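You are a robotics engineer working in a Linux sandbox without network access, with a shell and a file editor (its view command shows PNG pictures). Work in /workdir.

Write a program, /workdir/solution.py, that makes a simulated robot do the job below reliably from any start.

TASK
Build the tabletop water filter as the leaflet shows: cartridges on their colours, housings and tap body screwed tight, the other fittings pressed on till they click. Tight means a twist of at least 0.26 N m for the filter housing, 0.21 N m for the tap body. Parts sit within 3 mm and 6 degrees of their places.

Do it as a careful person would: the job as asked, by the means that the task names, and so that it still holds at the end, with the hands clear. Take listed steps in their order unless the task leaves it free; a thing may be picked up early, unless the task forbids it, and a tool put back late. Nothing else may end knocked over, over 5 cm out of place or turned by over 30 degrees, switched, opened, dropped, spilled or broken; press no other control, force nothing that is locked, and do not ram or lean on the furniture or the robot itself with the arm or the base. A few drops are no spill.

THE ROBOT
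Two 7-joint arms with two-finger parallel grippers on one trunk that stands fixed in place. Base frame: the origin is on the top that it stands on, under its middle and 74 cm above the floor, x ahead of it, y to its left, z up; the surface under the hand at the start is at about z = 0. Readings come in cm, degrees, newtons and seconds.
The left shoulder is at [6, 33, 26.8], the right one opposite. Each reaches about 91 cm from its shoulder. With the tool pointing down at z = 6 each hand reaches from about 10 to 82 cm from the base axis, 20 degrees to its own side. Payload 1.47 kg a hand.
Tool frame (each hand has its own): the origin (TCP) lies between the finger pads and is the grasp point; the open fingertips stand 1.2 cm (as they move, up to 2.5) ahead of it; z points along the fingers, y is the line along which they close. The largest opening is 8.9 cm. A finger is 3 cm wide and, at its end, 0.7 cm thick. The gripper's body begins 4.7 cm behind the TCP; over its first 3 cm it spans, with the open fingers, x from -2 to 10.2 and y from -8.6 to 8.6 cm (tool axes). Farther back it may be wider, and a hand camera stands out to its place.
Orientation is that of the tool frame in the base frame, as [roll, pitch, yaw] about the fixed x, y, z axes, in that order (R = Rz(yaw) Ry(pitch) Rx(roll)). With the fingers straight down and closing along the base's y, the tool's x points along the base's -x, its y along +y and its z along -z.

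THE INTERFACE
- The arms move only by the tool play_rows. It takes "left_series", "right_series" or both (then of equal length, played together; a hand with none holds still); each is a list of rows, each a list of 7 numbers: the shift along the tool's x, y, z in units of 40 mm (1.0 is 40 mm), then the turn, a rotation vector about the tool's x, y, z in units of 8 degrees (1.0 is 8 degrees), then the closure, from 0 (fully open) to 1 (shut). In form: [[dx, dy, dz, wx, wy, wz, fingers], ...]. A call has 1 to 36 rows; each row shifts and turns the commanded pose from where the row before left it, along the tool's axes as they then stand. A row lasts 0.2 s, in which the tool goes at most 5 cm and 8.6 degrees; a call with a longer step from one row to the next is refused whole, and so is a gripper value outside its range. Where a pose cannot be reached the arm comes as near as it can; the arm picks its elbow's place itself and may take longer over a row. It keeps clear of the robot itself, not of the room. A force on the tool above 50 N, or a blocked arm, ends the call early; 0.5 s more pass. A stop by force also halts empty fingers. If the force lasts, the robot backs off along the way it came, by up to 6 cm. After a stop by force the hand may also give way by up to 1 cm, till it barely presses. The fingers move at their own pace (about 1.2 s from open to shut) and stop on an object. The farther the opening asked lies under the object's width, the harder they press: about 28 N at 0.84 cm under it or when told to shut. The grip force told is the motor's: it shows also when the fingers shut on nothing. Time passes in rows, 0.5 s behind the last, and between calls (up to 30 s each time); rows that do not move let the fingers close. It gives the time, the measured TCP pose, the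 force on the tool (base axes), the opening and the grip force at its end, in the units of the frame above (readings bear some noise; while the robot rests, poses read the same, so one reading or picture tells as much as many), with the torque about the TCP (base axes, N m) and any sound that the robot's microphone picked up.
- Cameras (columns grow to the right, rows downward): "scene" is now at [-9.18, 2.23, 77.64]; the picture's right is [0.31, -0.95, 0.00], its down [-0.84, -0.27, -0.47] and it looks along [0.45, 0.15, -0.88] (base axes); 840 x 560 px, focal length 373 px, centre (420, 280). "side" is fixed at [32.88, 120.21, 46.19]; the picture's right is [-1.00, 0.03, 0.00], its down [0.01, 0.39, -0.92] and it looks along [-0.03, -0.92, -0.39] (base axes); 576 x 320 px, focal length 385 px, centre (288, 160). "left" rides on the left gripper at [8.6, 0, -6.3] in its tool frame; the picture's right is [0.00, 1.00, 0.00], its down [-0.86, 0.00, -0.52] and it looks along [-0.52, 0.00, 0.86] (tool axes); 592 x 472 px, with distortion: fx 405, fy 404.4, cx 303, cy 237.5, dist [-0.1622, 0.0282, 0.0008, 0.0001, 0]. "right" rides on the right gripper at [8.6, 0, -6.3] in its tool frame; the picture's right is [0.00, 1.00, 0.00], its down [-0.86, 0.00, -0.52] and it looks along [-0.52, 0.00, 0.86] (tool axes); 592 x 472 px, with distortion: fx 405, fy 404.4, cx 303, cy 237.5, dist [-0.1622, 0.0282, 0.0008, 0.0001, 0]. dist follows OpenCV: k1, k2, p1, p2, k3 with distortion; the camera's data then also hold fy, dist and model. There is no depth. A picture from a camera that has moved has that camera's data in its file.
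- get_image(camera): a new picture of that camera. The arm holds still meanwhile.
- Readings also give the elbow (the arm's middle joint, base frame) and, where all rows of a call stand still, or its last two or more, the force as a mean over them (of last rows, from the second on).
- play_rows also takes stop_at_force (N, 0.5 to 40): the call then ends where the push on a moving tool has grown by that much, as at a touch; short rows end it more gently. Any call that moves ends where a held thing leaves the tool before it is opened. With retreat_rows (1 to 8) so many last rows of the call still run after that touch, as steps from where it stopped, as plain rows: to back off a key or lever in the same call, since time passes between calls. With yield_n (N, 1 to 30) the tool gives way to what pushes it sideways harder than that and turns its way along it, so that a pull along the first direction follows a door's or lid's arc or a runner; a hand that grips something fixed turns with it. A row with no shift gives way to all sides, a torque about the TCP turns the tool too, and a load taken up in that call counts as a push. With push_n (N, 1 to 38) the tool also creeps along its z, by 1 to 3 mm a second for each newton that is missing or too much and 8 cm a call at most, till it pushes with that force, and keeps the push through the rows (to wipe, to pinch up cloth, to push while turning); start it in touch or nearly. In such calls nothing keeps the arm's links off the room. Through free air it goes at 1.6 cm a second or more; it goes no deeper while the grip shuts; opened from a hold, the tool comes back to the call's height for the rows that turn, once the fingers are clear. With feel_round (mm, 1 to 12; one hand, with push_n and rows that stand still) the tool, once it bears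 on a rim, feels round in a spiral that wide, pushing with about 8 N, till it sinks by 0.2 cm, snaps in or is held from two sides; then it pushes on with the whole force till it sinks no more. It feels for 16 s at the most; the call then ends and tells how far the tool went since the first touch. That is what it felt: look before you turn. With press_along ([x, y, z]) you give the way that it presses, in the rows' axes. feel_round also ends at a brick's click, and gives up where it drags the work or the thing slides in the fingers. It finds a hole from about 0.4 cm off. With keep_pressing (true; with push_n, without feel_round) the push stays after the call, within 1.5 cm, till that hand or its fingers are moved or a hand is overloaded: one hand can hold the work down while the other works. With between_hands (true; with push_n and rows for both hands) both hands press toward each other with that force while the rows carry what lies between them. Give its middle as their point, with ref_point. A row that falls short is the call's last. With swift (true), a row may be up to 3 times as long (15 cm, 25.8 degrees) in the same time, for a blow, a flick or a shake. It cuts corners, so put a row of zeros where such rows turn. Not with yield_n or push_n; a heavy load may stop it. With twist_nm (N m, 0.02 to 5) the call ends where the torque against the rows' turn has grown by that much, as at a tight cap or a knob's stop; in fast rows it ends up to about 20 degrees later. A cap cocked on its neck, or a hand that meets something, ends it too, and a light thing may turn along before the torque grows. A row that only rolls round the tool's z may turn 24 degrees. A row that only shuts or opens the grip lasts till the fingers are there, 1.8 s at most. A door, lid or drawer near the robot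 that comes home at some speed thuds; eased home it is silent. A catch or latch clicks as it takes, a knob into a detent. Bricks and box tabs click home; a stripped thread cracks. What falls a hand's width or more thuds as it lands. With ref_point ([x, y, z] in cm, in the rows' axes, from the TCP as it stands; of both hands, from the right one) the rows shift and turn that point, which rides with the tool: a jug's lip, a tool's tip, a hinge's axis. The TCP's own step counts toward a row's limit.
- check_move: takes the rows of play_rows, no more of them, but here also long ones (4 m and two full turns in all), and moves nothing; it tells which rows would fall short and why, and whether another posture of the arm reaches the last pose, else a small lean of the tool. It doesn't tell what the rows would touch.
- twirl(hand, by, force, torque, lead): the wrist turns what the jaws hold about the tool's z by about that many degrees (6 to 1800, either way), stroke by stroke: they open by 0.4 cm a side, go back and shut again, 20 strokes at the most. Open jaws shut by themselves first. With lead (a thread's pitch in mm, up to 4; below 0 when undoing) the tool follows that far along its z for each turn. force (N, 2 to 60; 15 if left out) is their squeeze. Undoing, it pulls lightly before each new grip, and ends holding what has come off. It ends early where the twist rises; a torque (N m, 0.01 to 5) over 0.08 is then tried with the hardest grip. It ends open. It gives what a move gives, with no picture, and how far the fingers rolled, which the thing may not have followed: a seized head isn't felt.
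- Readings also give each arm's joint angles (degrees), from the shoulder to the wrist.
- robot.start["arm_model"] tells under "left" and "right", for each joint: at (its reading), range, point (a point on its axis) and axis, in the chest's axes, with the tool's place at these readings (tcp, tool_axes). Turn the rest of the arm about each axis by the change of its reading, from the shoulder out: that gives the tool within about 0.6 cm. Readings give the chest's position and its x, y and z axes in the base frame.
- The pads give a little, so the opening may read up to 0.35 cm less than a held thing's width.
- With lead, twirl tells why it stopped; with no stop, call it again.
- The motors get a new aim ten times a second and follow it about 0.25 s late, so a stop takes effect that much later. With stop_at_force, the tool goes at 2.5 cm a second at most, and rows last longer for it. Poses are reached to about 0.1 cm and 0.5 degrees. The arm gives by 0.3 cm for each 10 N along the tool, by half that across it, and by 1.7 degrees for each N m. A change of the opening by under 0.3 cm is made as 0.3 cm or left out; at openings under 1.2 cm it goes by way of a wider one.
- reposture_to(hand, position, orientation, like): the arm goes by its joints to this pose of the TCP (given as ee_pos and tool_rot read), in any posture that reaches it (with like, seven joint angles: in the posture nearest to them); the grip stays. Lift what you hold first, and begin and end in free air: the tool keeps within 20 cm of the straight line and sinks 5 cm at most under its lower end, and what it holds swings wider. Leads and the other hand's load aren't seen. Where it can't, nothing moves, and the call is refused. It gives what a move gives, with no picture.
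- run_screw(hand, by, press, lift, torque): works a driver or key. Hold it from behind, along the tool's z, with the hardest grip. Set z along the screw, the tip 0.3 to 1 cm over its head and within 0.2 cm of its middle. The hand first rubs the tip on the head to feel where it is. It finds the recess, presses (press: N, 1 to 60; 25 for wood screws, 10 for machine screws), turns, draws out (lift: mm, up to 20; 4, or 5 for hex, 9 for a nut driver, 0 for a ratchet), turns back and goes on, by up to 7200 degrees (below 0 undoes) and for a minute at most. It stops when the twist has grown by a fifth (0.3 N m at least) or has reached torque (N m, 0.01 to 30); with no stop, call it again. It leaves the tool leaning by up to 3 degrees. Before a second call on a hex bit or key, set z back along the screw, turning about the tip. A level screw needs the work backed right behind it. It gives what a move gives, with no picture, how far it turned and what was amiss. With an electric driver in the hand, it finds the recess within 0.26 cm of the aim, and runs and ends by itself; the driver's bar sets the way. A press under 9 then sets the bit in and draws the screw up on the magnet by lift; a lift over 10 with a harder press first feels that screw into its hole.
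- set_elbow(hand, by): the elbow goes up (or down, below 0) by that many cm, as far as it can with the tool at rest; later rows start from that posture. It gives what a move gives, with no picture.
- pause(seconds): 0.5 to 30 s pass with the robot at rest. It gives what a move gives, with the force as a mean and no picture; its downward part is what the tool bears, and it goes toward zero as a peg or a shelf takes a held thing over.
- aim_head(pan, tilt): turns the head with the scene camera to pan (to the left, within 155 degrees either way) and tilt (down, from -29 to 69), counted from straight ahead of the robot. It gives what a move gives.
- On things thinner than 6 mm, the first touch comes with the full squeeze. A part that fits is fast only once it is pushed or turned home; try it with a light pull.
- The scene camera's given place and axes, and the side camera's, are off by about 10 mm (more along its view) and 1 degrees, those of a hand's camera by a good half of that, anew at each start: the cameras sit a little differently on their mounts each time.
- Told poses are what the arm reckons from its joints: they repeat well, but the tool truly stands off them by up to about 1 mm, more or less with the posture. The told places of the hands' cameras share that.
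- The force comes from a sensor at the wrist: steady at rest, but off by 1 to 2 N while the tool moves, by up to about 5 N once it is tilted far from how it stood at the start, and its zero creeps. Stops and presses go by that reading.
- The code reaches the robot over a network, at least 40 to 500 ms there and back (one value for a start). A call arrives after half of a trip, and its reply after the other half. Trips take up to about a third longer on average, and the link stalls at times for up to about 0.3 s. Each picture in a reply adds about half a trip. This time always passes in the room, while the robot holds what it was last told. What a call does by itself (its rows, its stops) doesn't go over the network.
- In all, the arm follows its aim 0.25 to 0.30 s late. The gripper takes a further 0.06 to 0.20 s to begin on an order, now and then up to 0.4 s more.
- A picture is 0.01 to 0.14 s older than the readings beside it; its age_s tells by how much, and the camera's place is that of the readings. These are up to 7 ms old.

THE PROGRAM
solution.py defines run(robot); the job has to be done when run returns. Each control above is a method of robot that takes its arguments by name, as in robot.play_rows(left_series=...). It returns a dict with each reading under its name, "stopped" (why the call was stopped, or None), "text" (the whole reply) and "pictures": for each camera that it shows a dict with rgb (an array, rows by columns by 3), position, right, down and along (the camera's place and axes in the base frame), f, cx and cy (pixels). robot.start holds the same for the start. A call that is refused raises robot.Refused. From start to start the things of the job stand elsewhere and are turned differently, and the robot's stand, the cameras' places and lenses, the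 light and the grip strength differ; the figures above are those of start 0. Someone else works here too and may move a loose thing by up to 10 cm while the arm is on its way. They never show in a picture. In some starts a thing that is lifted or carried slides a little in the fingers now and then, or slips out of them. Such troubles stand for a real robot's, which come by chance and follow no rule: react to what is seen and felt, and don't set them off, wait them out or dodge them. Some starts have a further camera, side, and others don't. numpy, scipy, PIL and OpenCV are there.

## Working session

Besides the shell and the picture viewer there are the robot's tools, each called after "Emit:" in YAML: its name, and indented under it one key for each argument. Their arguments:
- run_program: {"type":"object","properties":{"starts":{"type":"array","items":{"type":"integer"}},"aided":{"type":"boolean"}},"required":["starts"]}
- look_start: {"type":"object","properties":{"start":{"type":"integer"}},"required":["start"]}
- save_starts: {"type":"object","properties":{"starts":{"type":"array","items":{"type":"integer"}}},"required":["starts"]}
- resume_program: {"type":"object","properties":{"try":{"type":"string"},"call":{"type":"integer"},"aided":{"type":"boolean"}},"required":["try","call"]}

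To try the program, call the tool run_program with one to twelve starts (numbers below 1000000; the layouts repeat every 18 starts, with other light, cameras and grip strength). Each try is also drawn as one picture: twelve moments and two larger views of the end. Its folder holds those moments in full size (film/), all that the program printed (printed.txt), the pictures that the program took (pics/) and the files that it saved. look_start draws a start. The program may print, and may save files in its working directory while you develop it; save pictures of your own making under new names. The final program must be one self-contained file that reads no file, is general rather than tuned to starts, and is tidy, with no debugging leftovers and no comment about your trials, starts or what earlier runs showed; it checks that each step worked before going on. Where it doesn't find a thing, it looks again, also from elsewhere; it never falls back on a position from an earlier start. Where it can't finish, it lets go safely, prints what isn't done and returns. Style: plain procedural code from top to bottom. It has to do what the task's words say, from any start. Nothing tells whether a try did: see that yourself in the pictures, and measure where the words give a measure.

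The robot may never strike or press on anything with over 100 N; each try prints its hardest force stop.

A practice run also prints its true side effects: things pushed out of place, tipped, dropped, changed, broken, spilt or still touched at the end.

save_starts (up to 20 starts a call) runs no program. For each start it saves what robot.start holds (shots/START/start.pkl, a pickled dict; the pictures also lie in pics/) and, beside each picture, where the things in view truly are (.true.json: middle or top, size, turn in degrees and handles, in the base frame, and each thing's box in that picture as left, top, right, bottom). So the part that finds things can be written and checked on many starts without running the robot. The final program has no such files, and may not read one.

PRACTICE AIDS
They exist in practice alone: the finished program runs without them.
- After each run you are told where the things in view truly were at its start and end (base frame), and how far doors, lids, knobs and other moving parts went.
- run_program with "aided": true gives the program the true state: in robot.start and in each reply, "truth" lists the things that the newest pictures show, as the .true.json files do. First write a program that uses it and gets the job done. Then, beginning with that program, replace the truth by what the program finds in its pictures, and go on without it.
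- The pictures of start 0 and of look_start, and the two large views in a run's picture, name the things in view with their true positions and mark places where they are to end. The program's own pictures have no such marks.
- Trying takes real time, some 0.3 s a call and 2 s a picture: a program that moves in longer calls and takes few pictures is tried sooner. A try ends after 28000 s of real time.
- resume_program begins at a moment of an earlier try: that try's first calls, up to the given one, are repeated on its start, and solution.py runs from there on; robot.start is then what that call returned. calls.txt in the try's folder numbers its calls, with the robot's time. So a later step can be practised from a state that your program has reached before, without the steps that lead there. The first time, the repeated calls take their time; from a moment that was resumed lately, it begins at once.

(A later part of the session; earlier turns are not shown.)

```bash
cd /workdir; cat src/70_plan.py src/75_survey.py src/80_handle.py src/90_job.py
```

```text
# ---------------------------------------------------------------- planning a move

ALL_ROUND = range(0, 360, 15)
CARTRIDGE = [(ALL_ROUND, (0, 0), 3.8, (6.4, 7.4), (5.5, 7.0, 4.0))]
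ELBOW = [((90, 270), (0, 0), 1.8, (1.0, 1.8), (1.5, 2.0)), ((0, 180), (0, -0.5), 2.8, (1.0,), (1.7, 2.1))]
HOLDS = {  # yaws of the tool, middle and width of the hold, heights of the fingertips from above and from the side
    "ring": [(ALL_ROUND, (0, 0), 5.6, (-0.3, 0.1), ())],
    "yellow cartridge": CARTRIDGE, "black cartridge": CARTRIDGE, "green cartridge": CARTRIDGE,
    "housing": [(ALL_ROUND, (0, 0), 5.6, (7.0, 8.0), (6.0, 7.5, 4.5))],
    "drip well": [((0, 180), (0, 0), 5.6, (0.7,), ()), ((90, 270), (0, 0), 6.6, (0.7,), ())],
    "tap washer": [(ALL_ROUND, (0, 0), 3.8, (-0.15, 0.1), ())],
    "mineral cartridge": [(ALL_ROUND, (0, 0), 3.2, (5.2, 6.2), (4.5, 6.0, 3.0))],
    "drip grid": [(ALL_ROUND, (2.1, 0), 1.3, (1.7,), ())],
    "tap body": [(ALL_ROUND, (0, 0), 2.8, (2.4, 3.1), (2.5, 3.3))],
    "flow knob": [(ALL_ROUND, (0, 0), 2.8, (0.6, 1.1), (1.0,))],
    "gauge": [(ALL_ROUND, (0, 0), 4.0, (1.7, 2.2), (2.5,))],
    "orange elbow": ELBOW, "red elbow": ELBOW,
    "spout": [((0, 180), (0.7, 0), 1.2, (6.0,), ())],
}
SCREWED = {"housing": 0.26, "tap body": 0.21}  # the least twist, in N m


def grasps(kind, tilts):
    """The ways to hold a thing with the tool tilted off its axis: (cost, width, the tool's pose in its frame)."""
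    found = []
    for yaws, centre, width, tips, sides in HOLDS[kind]:
        for tilt in tilts:
            sin, cos = abs(np.sin(np.radians(tilt))), np.cos(np.radians(tilt))
            if abs(tilt) <= 30:
                places = [(rank, 0.75 * (tilt != 0), tip + 1.5 * sin) for rank, tip in enumerate(tips)]
            else:
                dips = (0.65, 0.5, 0.35) if kind.endswith("elbow") else (min(width / 2 - 0.35, 2.0), 0.7)
                places = [(rank + deep, dip - 1.5 * abs(cos), height)
                          for rank, height in enumerate(sides) for deep, dip in enumerate(dips)]
            for cost, past, height in places:
                pose = pointing_down((np.sign(tilt) * past, 0, height), 0, tilt) @ shift(0, 0, -fingertip(width))
                found += [(cost, width, placed(*centre, 0, yaw) @ pose) for yaw in yaws]
    return found


def lean(pose):
    return np.degrees(np.arccos(np.clip(-pose[2, 2], -1, 1)))


def crowding(pose, width, gap, room, own):
    """A cost for how close the gripper comes to things as it opens by gap a side; None where it would touch one."""
    if lean(pose) > 76 or abs(pose[2, 1]) > 0.55:
        return None
    shut, opened = gripper_points(width), gripper_points(width + 2 * gap)
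    fingers, rest = (carry(pose, np.vstack(pair)) for pair in zip(shut, opened))
    if headroom(room["tight"], fingers) < 0.08 or min(headroom(room["near"], rest), headroom(own, rest)) < 0.4:
        return None
    return 2.0 * (headroom(room["roomy"], fingers) < 0) + 2.0 * (headroom(room["roomy"], rest) < 1)


def own_map(kind, pose):
    heights = np.zeros(MAP_SHAPE, np.float32)
    stamp(heights, SHAPES[kind], pose)
    return widened(heights, 0.5)


def posture(hand, pose, width, room):
    """Joint angles that put the tool at the pose, clear of the robot and the room; or None."""
    rest, (around, distance, *_) = S[hand]["parked"], polar(hand, pose)
    if distance > 84:
        return None
    angles = rest.copy()
    angles[0] += np.sign(S[hand]["axes"][0][2]) * (around - polar(hand, forward(hand, rest)[0])[0])
    for goal in (from_polar(hand, polar(hand, pose) * (1, 1, 1, 0.5, 0.5, 0)), from_polar(hand, polar(hand, pose) * (1, 1, 1, 1, 1, 0))):
        angles = solve(hand, angles, goal, 12)
        if angles is None:
            return None
    angles[6] = wrap(angles[6] + turn_vector(inverse(forward(hand, angles)[0]) @ pose)[2] * roll_sense(hand))
    others = np.vstack([MAST, standing_balls(OTHER[hand], S[OTHER[hand]]["parked"])])
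    return follow(hand, angles, [pose], hand_points(width)[::3], others, room["widest"]) if abs(angles[6]) < 166 else None


def strain(hand, pose):
    """A cost for reaching very far or very near, for leaning, and for the camera on the shoulder's side."""
    _, distance, _, lean_x, lean_y, yaw = polar(hand, pose)
    return max(distance - 62, 0) / 3 + max(24 - distance, 0) / 3 + abs(yaw) / 120 + max(lean_y, 0) / 15 + abs(lean_x) / 30


def ways_to_hold(kind, pose, tilts, gaps, room):
    """The grasps that have room at this pose of a thing: dicts with cost, width, gap and grasp."""
    own, ways = own_map(kind, pose), []
    for cost, width, grasp in grasps(kind, tilts):
        for rank, gap in enumerate(gaps):
            crowded = crowding(pose @ grasp, width, gap, room, own)
            if crowded is not None:
                ways.append({"cost": cost + crowded + 2 * rank + 8 * abs((pose @ grasp)[2, 1]),
                             "width": width, "gap": gap, "grasp": grasp})
                break
    return ways


def release_pose(goal, way):
    """A thin thing is let go just above its place, so that the fingertips stay clear."""
    lowest = carry(way["grasp"], gripper_points(way["width"])[0])[:, 2].min()
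    return raised(goal, max(0.15 - lowest, 0)) if upright(goal) else goal


def ways_to_put(kind, goal, way, hand, yaws, room, own, swing=0):
    """The poses, turned by one of the yaws, in which a hand with this grasp can leave a thing; the best first."""
    options = []
    for yaw in yaws:
        pose = placed(*goal[:3, 3], yaw) @ shift(*-goal[:3, 3]) @ release_pose(goal, way)
        costs = [crowding(pose @ turn(UP, part) @ way["grasp"], way["width"], 0.35, room, own)
                 for part in np.arange(-swing, swing + 1, 15)]
        if None not in costs:
            options.append((np.mean(costs) + strain(hand, pose @ way["grasp"]), yaw, pose))
    for _, _, pose in sorted(options, key=lambda option: option[:2]):
        angles = posture(hand, pose @ way["grasp"], way["width"], room)
        if angles is not None and abs(angles[6]) + swing < 166:
            yield pose


def free_spots(hand, taker, point, room):
    """Bare places on the table that both hands reach well; the best first."""
    free = cv2.distanceTransform((S["bare"] & (room["exact"][::2, ::2] < 0.1)).astype(np.uint8), cv2.DIST_L2, 5)[::4, ::4] / 2
    spots = GROUND[::4, ::4]
    cost = np.linalg.norm(spots - point, axis=2) / 15 + np.maximum(10 - free, 0) + np.maximum(18 - spots[..., 0], 0) / 3
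    for who in (hand, taker):
        distance = np.linalg.norm((spots - S[who]["points"][1])[..., :2], axis=2)
        cost += np.maximum(distance - 55, 0) / 3 + np.maximum(30 - distance, 0) / 2
    cost[free < 4.5] = np.inf
    for _ in range(8):
        best = np.unravel_index(cost.argmin(), cost.shape)
        if np.isfinite(cost[best]):
            yield spots[best]
        cost[np.linalg.norm(spots - spots[best], axis=2) < 7] = np.inf


def has_route(hand, thing, way, goal, room):
    """Whether the arm finds a way from its park to the thing, and with the thing to the goal."""
    others = np.vstack([MAST, standing_balls(OTHER[hand], S[OTHER[hand]]["parked"])])
    angles, at = S[hand]["parked"], thing["pose"] @ way["grasp"]
    there = route(hand, forward(hand, angles)[0], angles, at, hand_points(way["width"] + 2 * way["gap"]), room, others)
    load = hand_points(way["width"], carry(inverse(way["grasp"]), SHAPES[thing["kind"]]["points"][::3]))
    return there is not None and route(hand, at, there[1], goal @ way["grasp"], load, room, others) is not None


def picks(thing, ways, hand, room, banned):
    """Those of the ways that a hand can take; the best first."""
    for way in sorted(ways, key=lambda way: way["cost"] + strain(hand, thing["pose"] @ way["grasp"])):
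        at = thing["pose"] @ way["grasp"]
        if not any(who == hand and np.linalg.norm(turn_vector(inverse(at) @ pose)) < 25
                   and np.linalg.norm(at[:3, 3] - pose[:3, 3]) < 3 for who, pose in banned):
            if posture(hand, at, way["width"] + 2 * way["gap"], room) is not None:
                yield way


def plan(thing, goal, banned):
    """The next move of a thing: to its place if a hand can do that, or else to a free spot to be gripped anew."""
    kind, here = thing["kind"], middle(SHAPES[thing["kind"]], thing["pose"])
    room = map_room([other for other in S["things"] if other is not thing])
    yaws, swing = (ALL_ROUND if kind in ROUND else (0,)), (45 if kind in SCREWED else 0)
    hands = sorted(HANDS, key=lambda hand: sum(np.linalg.norm((point - S[hand]["points"][1])[:2]) for point in (here, goal[:3, 3])))
    own, takers = own_map(kind, goal), []
    for tilts in ((0,),) if swing else ((0,), (15, -15), (30, -30)):
        ways = ways_to_hold(kind, thing["pose"], tilts, (0.8, 0.45), room) if upright(thing["pose"]) else []
        for hand in hands:
            for way in islice(picks(thing, ways, hand, room, banned), 12):
                for pose in islice(ways_to_put(kind, goal, way, hand, yaws, room, own, swing), 3):
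                    if has_route(hand, thing, way, pose, room):
                        return {**way, "hand": hand, "goal": pose, "final": True}
        takers = [hand for hand in hands if any(
            next(ways_to_put(kind, goal, {"width": width, "grasp": grasp}, hand, (0,), room, own, swing), None) is not None
            for _, width, grasp in grasps(kind, tilts))]
        if takers:
            break
    if not takers:
        raise Trouble("no hand reaches its place")

    stand = STANDING if upright(thing["pose"]) or thing["pose"][2, 2] > -0.5 else LOOKS[kind][3][-1]
    level = placed(0, 0, -carry(thing["pose"], SHAPES[kind]["points"])[:, 2].min()) @ shift(-here[0], -here[1], 0) @ thing["pose"]
    side_tilts = (45, -45, 60, -60, 70, -70, 35, -35)
    for rest, tilts in ((stand, (0, 15, -15, 30, -30) if upright(thing["pose"]) else side_tilts),
                        (level, side_tilts + (90, -90, 110, -110, 135, -135))):
        ways = ways_to_hold(kind, thing["pose"], tilts, (0.8, 0.45), room)
        for way in ways:
            way["cost"] += (lean(thing["pose"] @ way["grasp"]) ** 2 + lean(rest @ way["grasp"]) ** 2) / 1200
        ways = [way for way in ways if crowding(shift(20, 0, 0.1) @ rest @ way["grasp"], way["width"], 0.35, EMPTY,
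                                                EMPTY["near"]) is not None]
        for hand in sorted(HANDS, key=lambda hand: np.linalg.norm((here - S[hand]["points"][1])[:2])):
            for way in islice(picks(thing, ways, hand, room, banned), 6):
                for spot in free_spots(hand, hand if hand in takers else takers[0], here, room):
                    aside = shift(*spot) @ rest
                    for pose in islice(ways_to_put(kind, aside, way, hand, ALL_ROUND, room, own_map(kind, aside)), 2):
                        if has_route(hand, thing, way, pose, room):
                            return {**way, "hand": hand, "goal": pose, "final": False}
    raise Trouble("no hand finds a way to take it")


EMPTY = dict.fromkeys(("tight", "near", "roomy"), np.zeros(MAP_SHAPE, np.float32))

# ---------------------------------------------------------------- taking stock

COUNTS = {kind: 3 if kind in ("ring", "housing") else 1 for kind in LOOKS if kind != "base"}
FAIR = 0.36  # the least quality of a fit that counts as having found a thing


def lookout(hand, around, distance=40, height=40, tilt=18):
    return from_polar(hand, [SIDE[hand] * around, distance, height, 0, 0, 0]) @ turn((0, 1, 0), tilt)


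def park(hand):
    if np.linalg.norm(tool(hand)[:3, 3] - park_pose(hand)[:3, 3]) > 2:
        travel(hand, park_pose(hand))
    S[hand]["parked"] = joints(hand)


def park_pose(hand):
    return from_polar(hand, [SIDE[hand] * 70, 36, 36, 0, 0, 0])


def find_missing(views):
    """Looks in the views for the things whose places are not known; returns the kinds that are still missing."""
    for kind, count in COUNTS.items():
        lacking = count - sum(thing["kind"] == kind for thing in S["things"])
        if lacking:
            finds = search(kind, views, S["things"], lacking)
            S["things"] += [{"kind": kind, "pose": pose} for quality, pose in finds if quality > FAIR]
    return [kind for kind, count in COUNTS.items() if sum(thing["kind"] == kind for thing in S["things"]) < count]


def survey():
    """Looks over the table, calibrates both hand cameras on the base, and finds the things."""
    x = GROUND[..., 0].astype(np.float32)
    S["table"] = (x > -10) & (x < 75)
    S["furniture"] = cv2.resize(np.where(x > 74, 200, np.clip((x - 45) * 1.45, 0, 29)), MAP_SHAPE[::-1])
    S["room"] = map_room([])
    for hand, around in (("right", 110), ("left", -55), ("left", 0), ("left", 55), ("left", 110),
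                         ("right", -55), ("right", 0), ("right", 55)):
        travel(hand, lookout(hand, around))
        look(hand)
    finds = search("base", S["views"], [])
    if not finds:
        raise Trouble("the filter's base was not found")
    base = finds[0][1]
    for hand in ("right", "left"):
        for yaw in (-110, 0, 110):
            travel(hand, pointing_down((*base[:2, 3], 21), bearing(base[:3, 3] - S[hand]["points"][1]) + yaw))
            look(hand)
        base, quality = calibrate(hand, [view for view in S["views"] if view["hand"] == hand], base)
        travel(hand, lookout(hand, 50, 50, 40, 8))
        look(hand)
        park(hand)
    for view in S["views"]:
        view.pop("shares", None)
    S["base"] = {"kind": "base", "pose": base}
    S["things"] = [S["base"]]
    learn_room(S["views"], base)
    pose, quality, _ = settle("spout", S["things"][2]["pose"] @ shift(*PEGS[0], 0.5), S["views"], [], (8, 4, 2), 0.01)
    if quality > 0.3:
        S["things"].append({"kind": "spout", "pose": pose})
    find_missing(S["views"])

# ---------------------------------------------------------------- taking and putting

ENTRY = {"ring": 1.3, "yellow cartridge": 2.35, "black cartridge": 2.35, "green cartridge": 2.35, "housing": 1.0,
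         "drip well": 0.5, "tap washer": 1.55, "drip grid": 1.6, "tap body": 1.0}  # how far above its place it meets the base


def others_than(thing):
    return [other for other in S["things"] if other is not thing]


def set_grip(hand, width):
    S[hand]["grip"] = width
    command("play_rows", **{hand + "_series": rows_through(np.eye(4), [np.eye(4)], width)})


def tidy_pose(kind, pose):
    """A fitted pose made level where it is nearly so."""
    centre = middle(SHAPES[kind], pose)
    if pose[2, 2] > np.cos(np.radians(3)):
        level = turn(UP, bearing(pose[:3, 0]))
    elif abs(pose[2, 2]) < 0.5 and abs(pose[2, 1]) < 0.4:
        level = pose @ turn(UP, np.degrees(np.arctan(-pose[2, 1] / -pose[2, 0])))
    else:
        return pose
    return shift(*(centre - middle(SHAPES[kind], level))) @ level


def take(thing, way):
    """Looks at a thing twice on the way down to it, and grips it."""
    hand, kind, grasp = way["hand"], thing["kind"], way["grasp"]
    park(OTHER[hand])
    S[hand]["grip"] = way["width"] + 2 * way["gap"]
    top = carry(thing["pose"], SHAPES[kind]["points"])[:, 2].max()
    clear = max(top + 1.5 - carry(thing["pose"] @ grasp, gripper_points(way["width"])[0])[:, 2].min(), 3.5)
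    views = []
    for height in (clear + 7, clear):
        travel(hand, raised(thing["pose"] @ grasp, height))
        views.append(look(hand))
        if len(views) == 1:
            quality, pose = best_variant(kind, thing["pose"], views, others_than(thing), (12, 6, 3, 2), 0.1, 0.5)
        else:
            pose, quality, spread = settle(kind, thing["pose"], views, others_than(thing), (8, 4, 2, 2), 0.4, 3)
        change = inverse(thing["pose"]) @ pose
        note("see", kind, quality, change, view=views[-1], pose=pose)
        if quality < 0.25:
            raise Trouble("the %s is not where it was" % kind)
        thing["pose"] = tidy_pose(kind, pose)
        if np.linalg.norm(change[:3, 3]) > 2.5:
            raise Trouble("the %s lies differently" % kind)
    at = thing["pose"] @ grasp
    stopped = play(hand, line(tool(hand), raised(at, clear - 1)) + line(raised(at, clear - 1), at, 0.5), stop_at_force=7)
    note("down", kind, inverse(at) @ tool(hand), stopped)
    set_grip(hand, squeeze(kind, way["width"]))
    note("grip", kind, opening(hand), S["reading"][hand + "_gripper_force"])
    S[hand]["held"] = inverse(grasp)
    S[hand]["load"] = carry(inverse(grasp), SHAPES[kind]["points"][::3])
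    S["room"] = map_room(others_than(thing))


def squeeze(kind, width):
    return 0


def move_base(pose):
    """Sets the base's pose, and with it that of all that is mounted on it."""
    change = pose @ inverse(S["base"]["pose"])
    for thing in S["things"]:
        if thing is S["base"] or thing.get("mounted"):
            thing["pose"] = change @ thing["pose"]
    return change


def sight(thing, way):
    """Finds in one picture how the thing sits in the fingers, and where the base is."""
    hand, kind = way["hand"], thing["kind"]
    view = look(hand)
    pads = tool(hand) @ shift(0, 0, fingertip(way["width"]) - 1)
    pose, quality, spread = refine([(view, open_part(view))], SHAPES[kind], tool(hand) @ S[hand]["held"], pads,
                                   [0.2, 0.05, 0.1, 0.5, 3, 0.5], (16, 8, 4, 2, 2))
    note("held", kind, quality, inverse(pads) @ pose @ inverse(S[hand]["held"]) @ inverse(tool(hand)) @ pads, spread, view=view, pose=pose)
    S[hand]["held"], thing["pose"] = inverse(tool(hand)) @ pose, pose
    if way["final"]:
        mask = open_part(view, hiders(view, "base", S["base"]["pose"], S["things"]))
        base, quality, spread = refine([(view, mask)], SHAPES["base"], S["base"]["pose"], shift(*way["goal"][:3, 3]),
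                                       [0.3, 0.3, 0.1, 0.05, 0.05, 1.0], (10, 5, 3, 2))
        goal = move_base(base) @ way["goal"]
        note("base", "base", quality, inverse(way["goal"]) @ goal, spread, view=view, pose=base)
        way["goal"] = goal


def let_go(thing, way):
    hand = way["hand"]
    thing["pose"] = tool(hand) @ S[hand]["held"]
    set_grip(hand, way["width"] + 0.7)
    S[hand]["load"] = None
    play(hand, line(tool(hand), raised(tool(hand), 7)))

# ---------------------------------------------------------------- the job

def on_deck(at, height=0.0):
    return shift(*at, TOP + height)


STEPS = ([("ring", on_deck(at)) for at in SOCKETS.values()]
         + [(colour + " cartridge", on_deck(at)) for colour, at in SOCKETS.items()]
         + [("housing", on_deck(at, 0.35)) for at in SOCKETS.values()]
         + [("drip well", on_deck(WELL_FRAME)), ("tap washer", on_deck(STUD)), ("mineral cartridge", on_deck(STUBS["pink"])),
            ("drip grid", on_deck(WELL_FRAME, 0.2)), ("tap body", on_deck(STUD, 0.55)),
            ("flow knob", on_deck(STUBS["blue"])), ("gauge", on_deck(STUBS["grey"])),
            ("orange elbow", on_deck(STUBS["orange"])), ("red elbow", on_deck(STUBS["red"])),
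            ("spout", on_deck(STUD, 5.55))])
```

```bash
cd /workdir; cat x/mech1.py dev.py build.py t10.py cl.sh fake.py
```

```text
def squeeze(kind,width):
    if kind=='ring': return width-S['sq'].pop(0)
    return 0
def st(tag,hand,aim):
    note(tag,'dz',tool(hand)[2,3]-aim[2,3],'xy',tool(hand)[:2,3]-aim[:2,3],'F',force(hand),'M',S['reading'][hand+'_torque'],'open',opening(hand),'|',said())
def still(hand,n,**o): return command('play_rows',**{hand+'_series':rows_through(np.eye(4),[np.eye(4)]*n,S[hand]['grip'])},**o)
def put(thing,way):
    hand,kind=way['hand'],thing['kind']; entry=ENTRY.get(kind,1.3) if way['final'] else 0
    for h in ([11.5] if kind=='housing' and way['final'] else [])+[entry+2.8]:
        travel(hand,raised(way['goal'],h)@inverse(S[hand]['held'])); sight(thing,way)
    aim=way['goal']@inverse(S[hand]['held'])
    play(hand,line(tool(hand),raised(aim,entry+2))+line(raised(aim,entry+2),raised(aim,entry+.4),1)); st('near',hand,aim)
    save_state()
    lift=way['final'] and kind in('ring','tap washer')
    play(hand,line(tool(hand),raised(aim,0 if lift else -.5),.15),stop_at_force=4); st('touch',hand,aim)
    if way['final'] and kind in SCREWED:
        for k in range(3):
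            if _ST in(1,9):
                command('twirl',hand=hand,by=1080,force=30,torque=SCREWED[kind]*1.35,lead=3); st('twirl',hand,aim); look(hand); note('true',true_rel(_TN.get(kind,kind),way['goal']),true_rel('filter base',S['base']['pose']))
                if 'tight' in said() or 'twist' in said(): break
            else:
                for j in range(4):
                    command('play_rows',**{hand+'_series':[[0,0,0,0,0,1.0,1]]*11},push_n=8,twist_nm=SCREWED[kind]*1.35); st('stroke',hand,aim); done=S['reading']['stopped']
                    look(hand); note('true',true_rel(_TN.get(kind,kind),way['goal']),true_rel('filter base',S['base']['pose']))
                    if done: break
                    set_grip(hand,way['width']+.8); command('play_rows',**{hand+'_series':[[0,0,0,0,0,-2.75,1-S[hand]['grip']/FULL_OPEN]]*4}); set_grip(hand,0)
                if done: break
    elif way['final'] and not lift and kind not in('drip well','drip grid'):
        for f in (10,20,30):
            still(hand,6,push_n=f); st('push%d'%f,hand,aim)
            if 'click' in said(): break
    let_go(thing,way); view=look(hand)
    pose,q,sp=settle(kind,thing['pose'] if not lift else S['goal'],[view],others_than(thing),(10,5,3,2),.3,2); note('after',kind,q,inverse(S['goal'] if way['final'] else way['goal'])@pose,'true',true_rel(_TN.get(kind,kind),way['goal']),view=view,pose=pose)
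    thing['pose']=tidy_pose(kind,pose); thing['mounted']=way['final']
def geometry():
    S['room']=map_room(S['things']); b=S['base']['pose']
    travel('left',pointing_down((30,18,34),90,0)); travel('right',pointing_down((52-8,18-6,30),0,0)@turn((0,1,0),0)) if 0 else None
    command('aim_head',pan=18,tilt=50)
    for w in (8.89,5.6,2.8):
        set_grip('left',w); S['robot'].get_image(camera='scene'); S['robot'].get_image(camera='side') if 'side' in S['robot'].start['pictures'] else None
    # fingertip length and flank against the deck
    hand='left'; set_grip(hand,2.8); yaw=bearing(b[:3,0])
    p=carry(b,np.array([-7.0,-2.0,TOP])); at=pointing_down(p+UP*fingertip(2.8),yaw+90); travel(hand,raised(at,3)); look(hand)
    play(hand,line(tool(hand),raised(at,.4),1)+line(raised(at,.4),raised(at,-.6),.05),stop_at_force=3); st('tip',hand,at); still(hand,3); st('still',hand,at)
    play(hand,line(tool(hand),raised(tool(hand),-.4),.1)); st('press',hand,at); still(hand,3); st('still',hand,at); still(hand,3); st('still',hand,at)
    play(hand,line(tool(hand),raised(at,3)))
    for c in (.25,.5,.8,1.2):
        p=carry(b,np.array([2.0,-7.7-1.4-.7-c,TOP])); at=pointing_down(p+UP*fingertip(2.8),yaw+180); travel(hand,raised(at,2))
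        play(hand,line(tool(hand),raised(at,-3.5),.16),stop_at_force=2.5); st('flank%.2f'%c,hand,at); look(hand); play(hand,line(tool(hand),raised(at,2)))
    park('left')
    # the right camera looks at the left gripper along its x
    travel('left',pointing_down((32,12,32),90,0))
    goal=pointing_down((32,-14,30),-90,55); travel('right',goal)
    for w in (8.89,5.6,3.5,1.8):
        set_grip('left',w); look('right')
def run(robot):
    t0=_tm.time(); robot=_Rec(robot); S.clear(); S.update(robot=robot,reading=robot.start,views=[],fine={}); learn_arms(robot.start)
    S['sq']={1:[.1,.3,.9],4:[.2,.5,5.6]}.get(_ST,[.3]*3)*3
    survey(); note('things',[t['kind'][:5] for t in S['things']]); save_state()
    if _ST==18: return geometry()
    steps=[STEPS[k] for k in ((0,1,2,3,4,6,7) if _ST in(1,4) else (10,9,11,12,13,14,15,16,17,18))]
    for kind,loc in steps:
        for k in range(3):
            try:
                thing=[t for t in S['things'] if t['kind']==kind and not t.get('mounted')]; thing=min(thing,key=lambda t:not upright(t['pose']))
                thing['pose']=tidy_pose(kind,thing['pose']); S['goal']=S['base']['pose']@loc
                S['room']=map_room(S['things']); way=plan(thing,S['goal'],[]); note('PLAN',kind,way['hand'],way['final'],lean(thing['pose']@way['grasp']),lean(way['goal']@way['grasp']),way['width'],way['gap'])
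                take(thing,way); put(thing,way)
                if way['final']: break
            except Exception as e:
                note('ERROR',repr(e),_tb.format_exc()[-300:] if not isinstance(e,Trouble) else '',said())
                for h in HANDS:
                    if S[h]['load'] is not None: return
    print(S['reading']['t'],round(_tm.time()-t0),round(_tm.process_time()))

# ---- development recorder
import pickle as _pk, time as _tm, os as _os, traceback as _tb
_ST=int(_os.getcwd().split('start')[-1].split('_')[0]) if 'start' in _os.getcwd() else -1
class _Rec:
    def __init__(s, robot):
        s._r=robot; s.start=robot.start; s.Refused=robot.Refused; s.n=0; s.f=open('log.pkl','wb'); _pk.dump(('start',{},robot.start,0),s.f); s.t=_tm.process_time(); s.truth=None
    def __getattr__(s, name):
        def f(**kw):
            cpu=_tm.process_time()-s.t
            try: r=getattr(s._r,name)(**kw)
            except s.Refused as e:
                _pk.dump((name,kw,str(e),cpu),s.f); s.f.flush(); s.n+=1; s.t=_tm.process_time(); raise
            _pk.dump((name,kw,r,cpu),s.f); s.f.flush(); s.n+=1; s.t=_tm.process_time()
            if name=='get_image': s.truth=r.get('truth')
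            return r
        return f
def _fmt(a):
    if isinstance(a,np.ndarray) and a.shape==(4,4): a=np.r_[a[:3,3],turn_vector(a)]
    if isinstance(a,(np.ndarray,list,tuple)): return '['+' '.join(_fmt(x) for x in a)+']'
    if isinstance(a,(float,np.floating)): return ('%.2f'%a).replace('-0.00','0').replace('0.00','0') if abs(a)<10 else '%.1f'%a
    return str(a)
def note(*a,view=None,pose=None):
    n=getattr(S['robot'],'n',0)
    open('notes.txt','a').write('%d %.0f '%(n,S['reading']['t'])+' '.join(_fmt(x) for x in a)+'\n')
    if view is not None:
        q=project(view,before(view,pose),outline(view,SHAPES[a[1]],before(view,pose),400)[0]); im=view['image'][...,::-1].copy()
        for p in q: cv2.circle(im,tuple(np.round(p*8).astype(int)),3,(0,255,0),-1,cv2.LINE_AA,3)
        _os.makedirs('o',exist_ok=True); cv2.imwrite('o/%04d_%s.jpg'%(n,a[0]),cv2.rotate(im,cv2.ROTATE_180),[1,88])
def save_state():
    _pk.dump({k:v for k,v in S.items() if k not in('robot','views','room','reading')},open('state%04d.pkl'%S['robot'].n,'wb'))
def said():
    t=S['reading']['text']; return ' / '.join(l for l in t.split('\n') if not l.startswith(('left_','right_','chest','head','t:')))[:400]
def true_rel(name,goal):
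    T=[t for t in S['robot'].truth or [] if t['name']==name]
    if not T: return None
    t=min(T,key=lambda t:np.linalg.norm(np.array(t['centre'][:2])-goal[:2,3])); return np.r_[np.array(t['centre'][:2])-goal[:2,3],t['foot_top_z'][0]-TOP,t['tilt'],t['yaw']]
_TN={'housing':'filter housing','ring':'sealing ring','gauge':'pressure gauge'}
import sys,glob
src=''.join(open(f).read().rstrip('\n')+'\n\n' for f in sorted(glob.glob('/workdir/src/*.py'))).rstrip('\n')+'\n'
open('/workdir/core.py','w').write(src)
if len(sys.argv)>1: src+=open('/workdir/dev.py').read()+'\n'+open(sys.argv[1]).read()
if len(sys.argv)>1 or '--final' in sys.argv or True: open('/workdir/solution.py','w').write(src)
from dv import *
import sys
def world(st):
    L,V,b=setup6(st); S.update(pickle.load(open('/tmp/w%d.pkl'%st,'rb')))
    for t in S['things']:
        if st==0 and t['kind']=='black cartridge': t['pose']=placed(35.4,73.8,0)
    for h in HANDS:
        q=np.array(L[0][2][h+'_joint angles'],float)
        S[h]['parked']=route(h,forward(h,q)[0],q,park_pose(h),hand_points(8.9),map_room([]),MAST)[1]
    return L,V,b
if __name__=='__main__':
  for st in map(int,sys.argv[1:]):
    L,V,b=world(st); line='%d'%st; t0=time.process_time()
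    for kind,loc in STEPS:
        c=[t for t in S['things'] if t['kind']==kind and not t.get('done')]; t=c[0]; t["pose"]=tidy_pose(kind,t["pose"]); line+=' |'+kind[:4]; t1=time.process_time()
        for k in range(4):
            try: w=plan(t,b@loc,[])
            except Trouble as e: line+=' FAIL(%s)'%str(e)[8:14]; t['pose']=b@loc; break
            T1,T2=t['pose']@w['grasp'],w['goal']@w['grasp']
            line+=' '+w['hand'][0]+('%.0f/%.0f'%(lean(T1),lean(T2)) if lean(T1)>2 or lean(T2)>2 else '')+('@%.0f'%bearing((inverse(b)@T2)[:3,0]) if w['final'] and kind.split()[-1] in('body','knob','gauge','elbow') else '')
            t['pose']=w['goal']
            if w['final']: t['pose']=b@loc; break
        else: line+=' LOOP'
        t['done']=True
        if time.process_time()-t1>3: line+='[%.0fs]'%(time.process_time()-t1)
    print(line,'%.0fs'%(time.process_time()-t0),flush=True)
def why(hand,pose,width,room):
    rest,(around,distance,*_)=S[hand]["parked"],polar(hand,pose)
    angles=rest.copy(); angles[0]+=np.sign(S[hand]["axes"][0][2])*(around-polar(hand,forward(hand,rest)[0])[0])
    for goal in (from_polar(hand,polar(hand,pose)*(1,1,1,.5,.5,0)),from_polar(hand,polar(hand,pose)*(1,1,1,1,1,0))):
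        angles=solve(hand,angles,goal,12)
        if angles is None: return 'noIK d%.0f'%distance
    angles[6]=wrap(angles[6]+turn_vector(inverse(forward(hand,angles)[0])@pose)[2]*roll_sense(hand))
    others=np.vstack([MAST,standing_balls(OTHER[hand],S[OTHER[hand]]["parked"])])
    g,balls=self_gap(hand,angles,hand_points(width)[::3],others)
    return '%s m%.0f gap%.1f head%.1f'%(angles.round(),joint_margin(hand,angles),g,headroom(room['widest'],balls[12:,:3]-balls[12:,3:]*UP))
cl () 
{ 
    sed -E 's/ \| (left|right) joints allow[^/]*//; s/the force on the tool changed by as much as was asked.*/FORCE/; s/ (left|right) joints allow[^/]*//' $1 | cut -c1-${2:-200}
}
# kinematic stand-in for the robot, to try motion plans offline
import numpy as np,copy,pickle
from scipy.spatial.transform import Rotation
class Fake:
    class Refused(Exception): pass
    def __init__(s,M,start):
        s.M=M; s.start=start; s.r={k:v for k,v in start.items() if k!='pictures'}; s.t=0; s.calls=0
    def play_rows(s,**kw):
        M=s.M; s.r=dict(s.r); s.calls+=1
        for h in M.HANDS:
            rows=kw.get(h+'_series')
            if not rows: continue
            assert len(rows)<=36,len(rows)
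            q=np.array(s.r[h+'_joint angles'],float); T=M.shift(*s.r[h+'_ee_pos']); T[:3,:3]=Rotation.from_euler('xyz',s.r[h+'_tool_rot'],degrees=True).as_matrix()
            for r in rows:
                r=np.array(r); assert np.linalg.norm(r[:3])*4<=5.0 and (np.linalg.norm(r[3:6])*8<=8.6 or (abs(r[:5]).max()<1e-6 and abs(r[5])<=3)),r
                T=M.nudged(T,np.r_[r[:3]*4,r[3:6]*8]); q2=M.solve(h,q,T,20); assert q2 is not None; q=q2
            s.r[h+'_ee_pos']=list(T[:3,3]); s.r[h+'_tool_rot']=list(Rotation.from_matrix(T[:3,:3]).as_euler('xyz',degrees=True)); s.r[h+'_joint angles']=list(q)
            s.r[h+'_opening']=(1-rows[-1][6])*8.89; s.t+=.2*len(rows)+.7
        s.r['t']=s.t; return s.r
    def get_image(s,camera): s.t+=.3; return {'pictures':{}}
```

```bash
cd /workdir; . ./cl.sh; cl runs/007_start1/notes.txt 170 | head -120
```

```text
35 87 things [base ring  peg t spout housi housi housi green yello miner ring ring ring red e orang flow  gauge drip  black tap w tap b drip ]
35 87 PLAN ring right True 0 0.16 5.60 0.80
37 102 see ring 0.77 [-0.02 -0.21 0.04 0.18 0.04 -3.07]
39 105 see ring 0.78 [0.01 0.04 0.10 0.70 -0.24 0.13]
40 108 down ring [0 0.03 0.02 0 -0.20 0.19] None
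41 109 grip ring 5.52 0.70
43 113 held ring 0.01 [-0.02 0 0 -0.02 -1.13 0] [0.07 0.03 0.08 0.48 0.95 0.49]
43 113 base base 0.68 [-0.01 -0.13 0.01 0 0.01 -0.02] [0.01 0.01 0.01 0.05 0.05 0.05]
44 115 near dz 1.71 xy [-0.02 0.06] F [-0.20 0.40 -0.40] M [-0.05 -0.01 -0.01] open 5.47
45 118 touch dz 0.04 xy [0.08 -0.01] F [-0.20 0.30 -0.10] M [-0.05 -0.03 0] open 5.47
48 121 after ring 0.07 [-0.04 0.20 -0.33 -0.75 -0.29 -1.33] true [2.08 26.2 -0.30 9.00 -104.0]
48 121 PLAN ring left False 15.0 15.0 5.60 0.80
51 131 see ring 0.69 [0.10 0.08 0.04 -0.11 -0.11 1.87]
53 134 see ring 0.72 [-0.02 -0.03 0.02 0.11 -0.06 0.26]
54 136 down ring [0.01 0.02 -0.01 -0.18 0.40 -0.32] None
55 138 grip ring 5.33 0.20
57 142 held ring 0.01 [0.05 0 0.01 -0.01 0.17 0.01] [0.07 0.04 0.09 0.48 0.85 0.50]
58 144 near dz 0.35 xy [-0.03 0.03] F [-0.40 -0.40 0.10] M [0.05 -0.05 -0.01] open 5.28
59 146 touch dz -0.10 xy [0.11 -0.05] F [0.10 -0.30 1.10] M [0.04 -0.06 -0.01] open 5.28/ stopped in row 6 (left hand): FORCE
62 149 after ring 0 [-0.19 -0.10 -0.10 -0.14 0.03 -0.43] true [-7.85 -10.6 -2.60 0 -90.0]
62 149 ERROR Trouble('no hand finds a way to take it') 
62 149 ERROR Trouble('no hand finds a way to take it') 
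62 149 ERROR Trouble('no hand finds a way to take it') 
62 149 ERROR Trouble('no hand finds a way to take it') 
62 149 ERROR Trouble('no hand finds a way to take it') 
62 149 PLAN yellow cartridge right True 0 0.15 3.80 0.80
65 160 see yellow cartridge 0.71 [-0.01 -0.08 0.01 0.06 0.11 0.40]
67 162 see yellow cartridge 0.69 [0 0.01 0.03 0.03 0.08 0.08]
68 165 down yellow cartridge [-0.03 -0.03 -0.03 -0.10 0 0.09] None
69 168 grip yellow cartridge 3.77 27.3
71 171 held yellow cartridge 0.59 [-0.01 -0.01 0.02 0.13 0.31 -0.01] [0.02 0.01 0.02 0.14 0.17 0.50]
71 171 base base 0.76 [0.02 0.02 0.01 0 0.01 0] [0.01 0.01 0.02 0.05 0.05 0.06]
72 173 near dz 2.81 xy [0.06 0.04] F [-0.40 0 -0.40] M [-0.01 -0.06 0] open 3.77
73 179 touch dz -0.04 xy [0.09 0.08] F [-0.40 0.10 0] M [-0.06 -0.01 0.01] open 3.77/ stopped in row 23 (right hand): FORCE
74 181 push10 dz -0.04 xy [0.13 0.12] F [-5.40 -2.20 9.90] M [-0.14 0.14 0] open 3.77
75 183 push20 dz -0.05 xy [0.14 0.13] F [-8.30 -2.80 20.4] M [-0.19 0.10 0.01] open 3.77
76 185 push30 dz -1.26 xy [0.33 0.27] F [-5.60 -1.50 21.0] M [-0.05 0.18 0.07] open 3.77
79 189 after yellow cartridge 0.20 [0.02 -0.17 -1.47 -0.54 -0.85 -148.0] true [0.05 0.10 -0.10 0 -68.0]
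79 189 PLAN black cartridge right True 0 0.15 3.80 0.80
81 192 see black cartridge 0.80 [-0.13 -0.09 -0.02 0.03 -0.06 -1.12]
83 195 see black cartridge 0.77 [0.02 -0.02 0.08 -0.07 -0.03 0.77]
84 198 down black cartridge [0.05 -0.06 -0.07 0.20 -0.20 0.09] None
85 200 grip black cartridge 3.72 26.4
87 204 held black cartridge 0.66 [-0.03 -0.01 0.05 -0.16 0.35 0.01] [0.03 0.01 0.02 0.15 0.24 0.50]
87 204 base base 0.75 [0 -0.01 0 0 0 0] [0.01 0.01 0.02 0.05 0.05 0.05]
88 206 near dz 2.73 xy [0.07 0.09] F [-0.20 0.10 -1.20] M [-0.03 -0.03 0.01] open 3.72
89 211 touch dz -0.01 xy [0.02 0.04] F [-0.40 -0.20 -0.10] M [0 -0.02 0.01] open 3.72/ stopped in row 21 (right hand): FORCE
90 213 push10 dz -0.01 xy [0.05 0.06] F [-4.00 -3.60 9.90] M [-0.08 0.10 0.01] open 3.72
91 215 push20 dz -0.14 xy [0.13 0.18] F [-4.90 -5.30 17.6] M [-0.07 0.14 0.11] open 3.67
92 217 push30 dz -0.79 xy [0.27 0.34] F [-5.60 -4.00 24.6] M [-0.12 0.08 -0.02] open 3.60
95 221 after black cartridge 0.23 [-0.14 -0.42 -1.49 -2.37 -1.25 -105.8] true [0.09 0.14 -0.10 0 10.0]
95 221 PLAN housing right True 0 0.15 5.60 0.80
97 225 see housing 0.62 [-0.04 -0.09 0.09 0.35 -0.05 -0.06]
99 227 see housing 0.61 [0.01 0.05 0.04 0.40 -0.07 -1.00]
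100 231 down housing [0.03 0.01 -0.02 0 -0.10 0.37] None
101 233 grip housing 5.52 27.2
103 237 held housing 0.55 [-0.08 -0.02 0.10 0.25 0.56 -0.03] [0.02 0.01 0.02 0.16 0.15 0.49]
103 237 base base 0.72 [-0.01 0.02 -0.02 0 0 0.03] [0.02 0.01 0.04 0.05 0.05 0.06]
105 240 held housing 0.54 [-0.01 0.02 0.01 -0.25 -0.04 0] [0.02 0.01 0.02 0.16 0.15 0.49]
105 240 base base 0.79 [-0.03 -0.03 0.01 0 0 0] [0.01 0.01 0.03 0.05 0.05 0.06]
106 242 near dz 1.33 xy [0.02 0.07] F [-0.10 0.10 -1.20] M [-0.03 -0.01 0] open 5.52
107 244 touch dz 0.91 xy [0.01 0.02] F [0.20 0 -0.20] M [-0.10 0.01 0] open 5.52/ stopped in row 5 (right hand): FORCE
108 319 twirl dz 0.13 xy [-0.14 -0.08] F [-0.30 0.50 -0.30] M [-0.08 -0.06 -0.02] open 6.91 | fingers rolled: 1031.0 / strokes: 8 / stopped: the twist at the wrist rose t
109 319 true [-0.01 -0.01 0.40 0 -118.0] [0.19 0.14 -3.80 0 106.0]
112 322 after housing 0.61 [-0.02 0.16 0.19 0.74 0.11 100.8] true [-0.01 -0.01 0.40 0 -118.0]
112 322 PLAN housing left True 0 0.14 5.60 0.80
115 331 see housing 0.55 [0.07 -0.07 0.13 -0.46 -0.72 2.00]
117 333 see housing 0.55 [0.11 -0.09 0.12 -0.56 -1.07 -0.43]
118 337 down housing [0.04 0 -0.02 0 0 -0.27] None
119 339 grip housing 5.59 27.1
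121 342 held housing 0.52 [-0.15 0.01 0.11 0.13 0.53 -0.02] [0.02 0.01 0.02 0.16 0.16 0.49]
121 342 base base 0.81 [0.05 0 0.01 0 0 -0.20] [0.01 0.02 0.06 0.05 0.05 0.11]
123 345 held housing 0.55 [-0.01 0 0.02 0.01 0.07 0] [0.02 0.01 0.02 0.16 0.15 0.49]
123 345 base base 0.81 [-0.04 0.03 0.03 0 0 -0.04] [0.01 0.02 0.04 0.05 0.05 0.09]
124 347 near dz 1.38 xy [0.01 0] F [-0.10 -0.30 -0.30] M [0.04 -0.03 0.01] open 5.59
125 349 touch dz 0.88 xy [-0.09 0.01] F [-0.20 -0.10 0.80] M [0.02 0.03 -0.03] open 5.59/ stopped in row 6 (left hand): FORCE
126 416 twirl dz 0.24 xy [-0.12 0.05] F [-0.30 -0.30 0.50] M [0.04 -0.06 0.01] open 7.03 | fingers rolled: 1070.0 / strokes: 7
127 416 true [0.02 -0.01 0.40 0 -116.0] [0.16 0.12 -3.80 0 106.0]
128 430 twirl dz 0.29 xy [-0.15 0.08] F [-0.30 -0.20 0.30] M [0.02 -0.05 0] open 7.01 | fingers rolled: 0.0 / strokes: 2 / stopped: the twist at the wrist rose to the tor
129 430 true [0.02 -0.01 0.40 0 -123.0] [0.16 0.12 -3.80 0 106.0]
132 433 after housing 0.67 [0 -0.05 0.20 -0.24 -0.55 45.7] true [0.02 -0.01 0.40 0 -123.0]
```

View /workdir/start0/pics/000_scene.png

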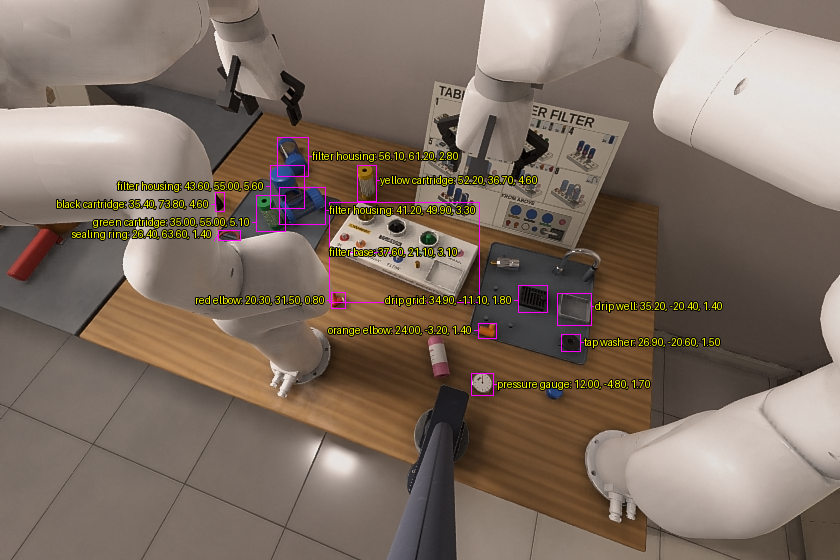

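```bash
cd /workdir; . ./cl.sh; cl runs/007_start8/notes.txt 150 | grep -v -E "base base| down | near " | head -90; echo; cl runs/007_start9/notes.txt 150 | grep -v -E "base base| down | near | see " | head -70
```

```text
35 81 things [base ring  peg t spout housi housi housi green yello miner ring ring ring red e orang flow  gauge drip  black tap w tap b drip ]
35 81 PLAN tap washer right True 0 0.16 3.80 0.80
37 93 see tap washer 0.59 [-0.07 0.03 -0.03 -0.08 -0.10 -0.24]
39 95 see tap washer 0.63 [-0.02 0 -0.03 -1.68 -2.09 2.15]
41 99 grip tap washer 3.72 27.1
43 104 held tap washer 0.55 [-0.13 0 0.06 -0.02 2.00 0] [0.04 0.01 0.06 0.42 0.76 0.50]
45 108 touch dz 1.43 xy [0.05 0.07] F [-0.30 -0.40 0.30] M [-0.01 -0.04 -0.01] open 3.72/ stopped in row 6 (right hand): FORCE
48 110 after tap washer 0.69 [0.15 -0.01 -0.34 0.15 2.05 0.42] true [-0.13 0.02 -0.10 0 34.0]
48 110 PLAN drip well right True 0 0.15 6.60 0.80
51 120 see drip well 0.61 [-0.01 -0.01 0.06 -0.06 -0.08 -0.34]
53 122 see drip well 0.53 [0.02 0.01 0.03 0.07 -0.85 0.14]
55 126 grip drip well 6.60 26.8
57 133 held drip well 0.39 [-0.13 -0.02 0.11 0.07 -1.53 -0.01] [0.03 0.02 0.03 0.36 0.31 0.29]
59 137 touch dz 0.06 xy [-0.04 0.07] F [-0.40 0.10 0.30] M [0.04 0.02 0] open 6.60/ stopped in row 8 (right hand): FORCE
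62 139 after drip well 0.48 [-0.11 0.19 0.16 1.59 -0.46 0.01] true [0 0.07 -0.10 0 91.0]
62 139 PLAN mineral cartridge right False 45.0 45.0 3.20 0.45
64 143 see mineral cartridge 0.78 [0.01 0.02 0.12 0.22 -0.11 0]
66 145 see mineral cartridge 0.75 [0.06 -0.01 0.01 -0.07 -0.60 0.12]
68 149 grip mineral cartridge 2.72 27.5
69 150 ERROR Trouble('the right hand did not get there: stopped in row 2 (right hand): the held thing left the tool; the commanded pose is now the mea

36 92 things [base ring  peg t spout housi housi housi green yello miner ring ring ring red e orang flow  gauge drip  black tap w tap b drip ]
36 92 PLAN tap washer right False 30.0 30.0 3.80 0.80
42 114 grip tap washer 3.67 27.2
44 119 held tap washer 0.59 [-0.16 0.01 0.05 0.04 2.42 0.02] [0.03 0.02 0.05 0.48 1.42 0.49]
46 124 touch dz -0.25 xy [-0.03 -0.06] F [0.50 -1.00 0] M [0.11 0.05 0.05] open 3.67/ stopped in row 6 (right hand): FORCE
49 127 after tap washer 0.70 [0.02 0.08 -0.20 0.23 0.26 -0.11] true [0.15 -0.05 -3.80 0 149.0]
49 127 ERROR Trouble('no hand finds a way to take it') 
49 127 ERROR Trouble('no hand finds a way to take it') 
49 127 PLAN drip well right True 0 0.11 5.60 0.80
55 138 grip drip well 5.59 27.4
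57 142 held drip well 0.33 [0.03 0 -0.16 0.17 1.63 -0.09] [0.03 0.02 0.03 0.38 0.29 0.27]
59 145 touch dz 0.68 xy [0.11 0] F [0 -1.40 -0.40] M [-0.04 0.03 -0.03] open 5.59/ stopped in row 4 (right hand): FORCE
62 148 after drip well 0.42 [0.11 -0.16 0.51 -0.31 -2.41 0.03] true [0.12 0.02 -0.10 0 -90.0]
62 148 PLAN mineral cartridge right False 46.9 45.0 3.20 0.80
62 148 ERROR Trouble('no free way for the right hand') 
62 148 PLAN mineral cartridge right False 46.9 45.0 3.20 0.80
62 148 ERROR Trouble('no free way for the right hand') 
62 148 PLAN mineral cartridge right False 46.9 45.0 3.20 0.80
62 148 ERROR Trouble('no free way for the right hand') 
62 148 PLAN drip grid right True 15.0 15.1 1.30 0.80
68 162 grip drip grid 1.28 28.0
70 165 held drip grid 0.50 [-0.09 0.01 0.13 -0.17 -0.85 0.29] [0.05 0.02 0.05 0.43 1.13 0.34]
72 170 touch dz 0.36 xy [0 0.04] F [-0.20 0 0.90] M [-0.02 0 -0.01] open 1.28/ stopped in row 14 (right hand): FORCE
75 173 after drip grid 0.74 [-0.09 0 0.88 0.66 1.52 -0.31] true [0.02 0.04 0.30 0 -90.0]
75 173 PLAN tap body right False 30.1 60.0 2.80 0.80
81 187 grip tap body 0 22.9
83 194 held tap body 0.02 [-0.02 0.01 -0.01 0 0.46 0.01] [0.07 0.03 0.09 0.50 1.71 0.48]
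85 198 touch dz -0.55 xy [-0.05 0.09] F [1.30 -1.60 -0.40] M [0.15 0.05 0.25] open 0
88 201 after tap body 0.02 [0.02 0.06 -0.53 0.28 0.01 -0.62] true None
88 201 PLAN tap body right True 0 0.10 2.80 0.80
90 205 ERROR Trouble('the tap body is not where it was') 
90 205 PLAN tap body right True 0 0.10 2.80 0.80
92 207 ERROR Trouble('the tap body is not where it was') 
92 207 PLAN flow knob right True 0 0.10 2.80 0.80
92 207 ERROR Trouble('no free way for the right hand') 
92 207 PLAN flow knob right True 0 0.10 2.80 0.80
92 207 ERROR Trouble('no free way for the right hand') 
92 207 PLAN flow knob right True 0 0.10 2.80 0.80
92 207 ERROR Trouble('no free way for the right hand') 
92 207 PLAN gauge left True 0 0.10 4.00 0.80
93 211 ERROR Trouble('no free way for the left hand') 
93 211 PLAN gauge right False 15.0 15.0 4.00 0.80
99 228 grip gauge 3.96 27.4
101 232 held gauge 0.54 [-0.05 0 0.03 -0.03 0.53 0] [0.03 0.02 0.03 0.35 0.28 0.49]
103 236 touch dz -0.03 xy [0.06 0.01] F [-0.60 0.30 0.30] M [-0.04 -0.08 0.02] open 3.96/ stopped in row 6 (right hand): FORCE
106 239 after gauge 0.55 [0.35 0.12 -0.06 0.57 -4.06 1.55] true [0.35 0.05 -3.80 0 141.0]
106 239 PLAN gauge right True 4.11 0.10 4.00 0.80
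112 253 grip gauge 3.96 27.9
114 257 held gauge 0.40 [-0.09 -0.01 -0.05 0.10 2.53 0] [0.04 0.02 0.04 0.39 0.34 0.50]
116 263 touch dz 0.20 xy [-0.03 0.05] F [-0.40 -0.40 0.50] M [0.03 -0.02 0.01] open 3.96/ stopped in row 13 (right hand): FORCE
117 265 push10 dz 0.15 xy [-0.02 0.05] F [-2.50 -4.70 9.60] M [-0.02 0.02 0] open 3.96
118 267 push20 dz 0.01 xy [0.02 0.04] F [-3.50 -9.10 19.5] M [-0.14 -0.01 -0.01] open 3.96/ heard: snap
119 269 push30 dz -0.59 xy [0.12 0.22] F [-3.10 -8.20 25.4] M [-0.13 0.01 -0.06] open 3.93
122 272 after gauge 0.50 [0.29 -0.01 -0.24 -0.57 -3.98 26.4] true [0.02 0.07 -0.10 0 113.0]
122 272 PLAN orange elbow left False 20.0 20.0 2.80 0.80
129 297 grip orange elbow 2.81 27.5
131 301 held orange elbow 0.44 [-0.04 -0.02 0.07 -0.26 -3.36 0.64] [0.04 0.01 0.03 0.48 1.90 0.43]
133 305 touch dz -0.05 xy [0.04 -0.03] F [-0.20 0.40 0.10] M [-0.07 -0.03 0.01] open 2.72/ stopped in row 5 (left hand): FORCE
136 308 after orange elbow 0.71 [0.09 -0.18 0.06 -2.78 -0.43 -2.18] true [-0.08 -1.85 -4.00 90.0 -24.0]
136 308 PLAN orange elbow left False 0.49 0.49 2.80 0.80
142 317 grip orange elbow 2.84 28.0
144 319 held orange elbow 0.44 [-0.12 0.03 -0.04 -0.01 -0.98 -0.14] [0.06 0.01 0.07 0.49 1.39 0.38]
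146 323 touch dz 0.03 xy [0 -0.05] F [-0.40 0.20 0.30] M [-0.06 -0.04 0] open 2.84/ stopped in row 5 (left hand): FORCE
149 325 after orange elbow 0.70 [0.02 -0.04 0.16 -0.91 1.35 -4.01] true [1.14 -1.56 -4.00 90.0 20.0]
149 325 PLAN orange elbow left False 19.0 70.0 2.80 0.80
155 334 grip orange elbow 2.84 27.9
157 340 held orange elbow 0.41 [-0.10 0.03 -0.02 -0.07 -1.15 -0.01] [0.06 0.02 0.08 0.47 0.94 0.39]
159 344 touch dz -0.06 xy [-0.01 0] F [0 0.20 0.20] M [0 0.02 -0.03] open 2.84/ stopped in row 6 (left hand): FORCE
162 347 after orange elbow 0.68 [0.02 -0.05 -0.03 -0.17 0.96 -6.10] true [0.25 0.45 -3.80 0 144.0]
162 347 PLAN red elbow right False 0.16 0.16 2.80 0.80
```

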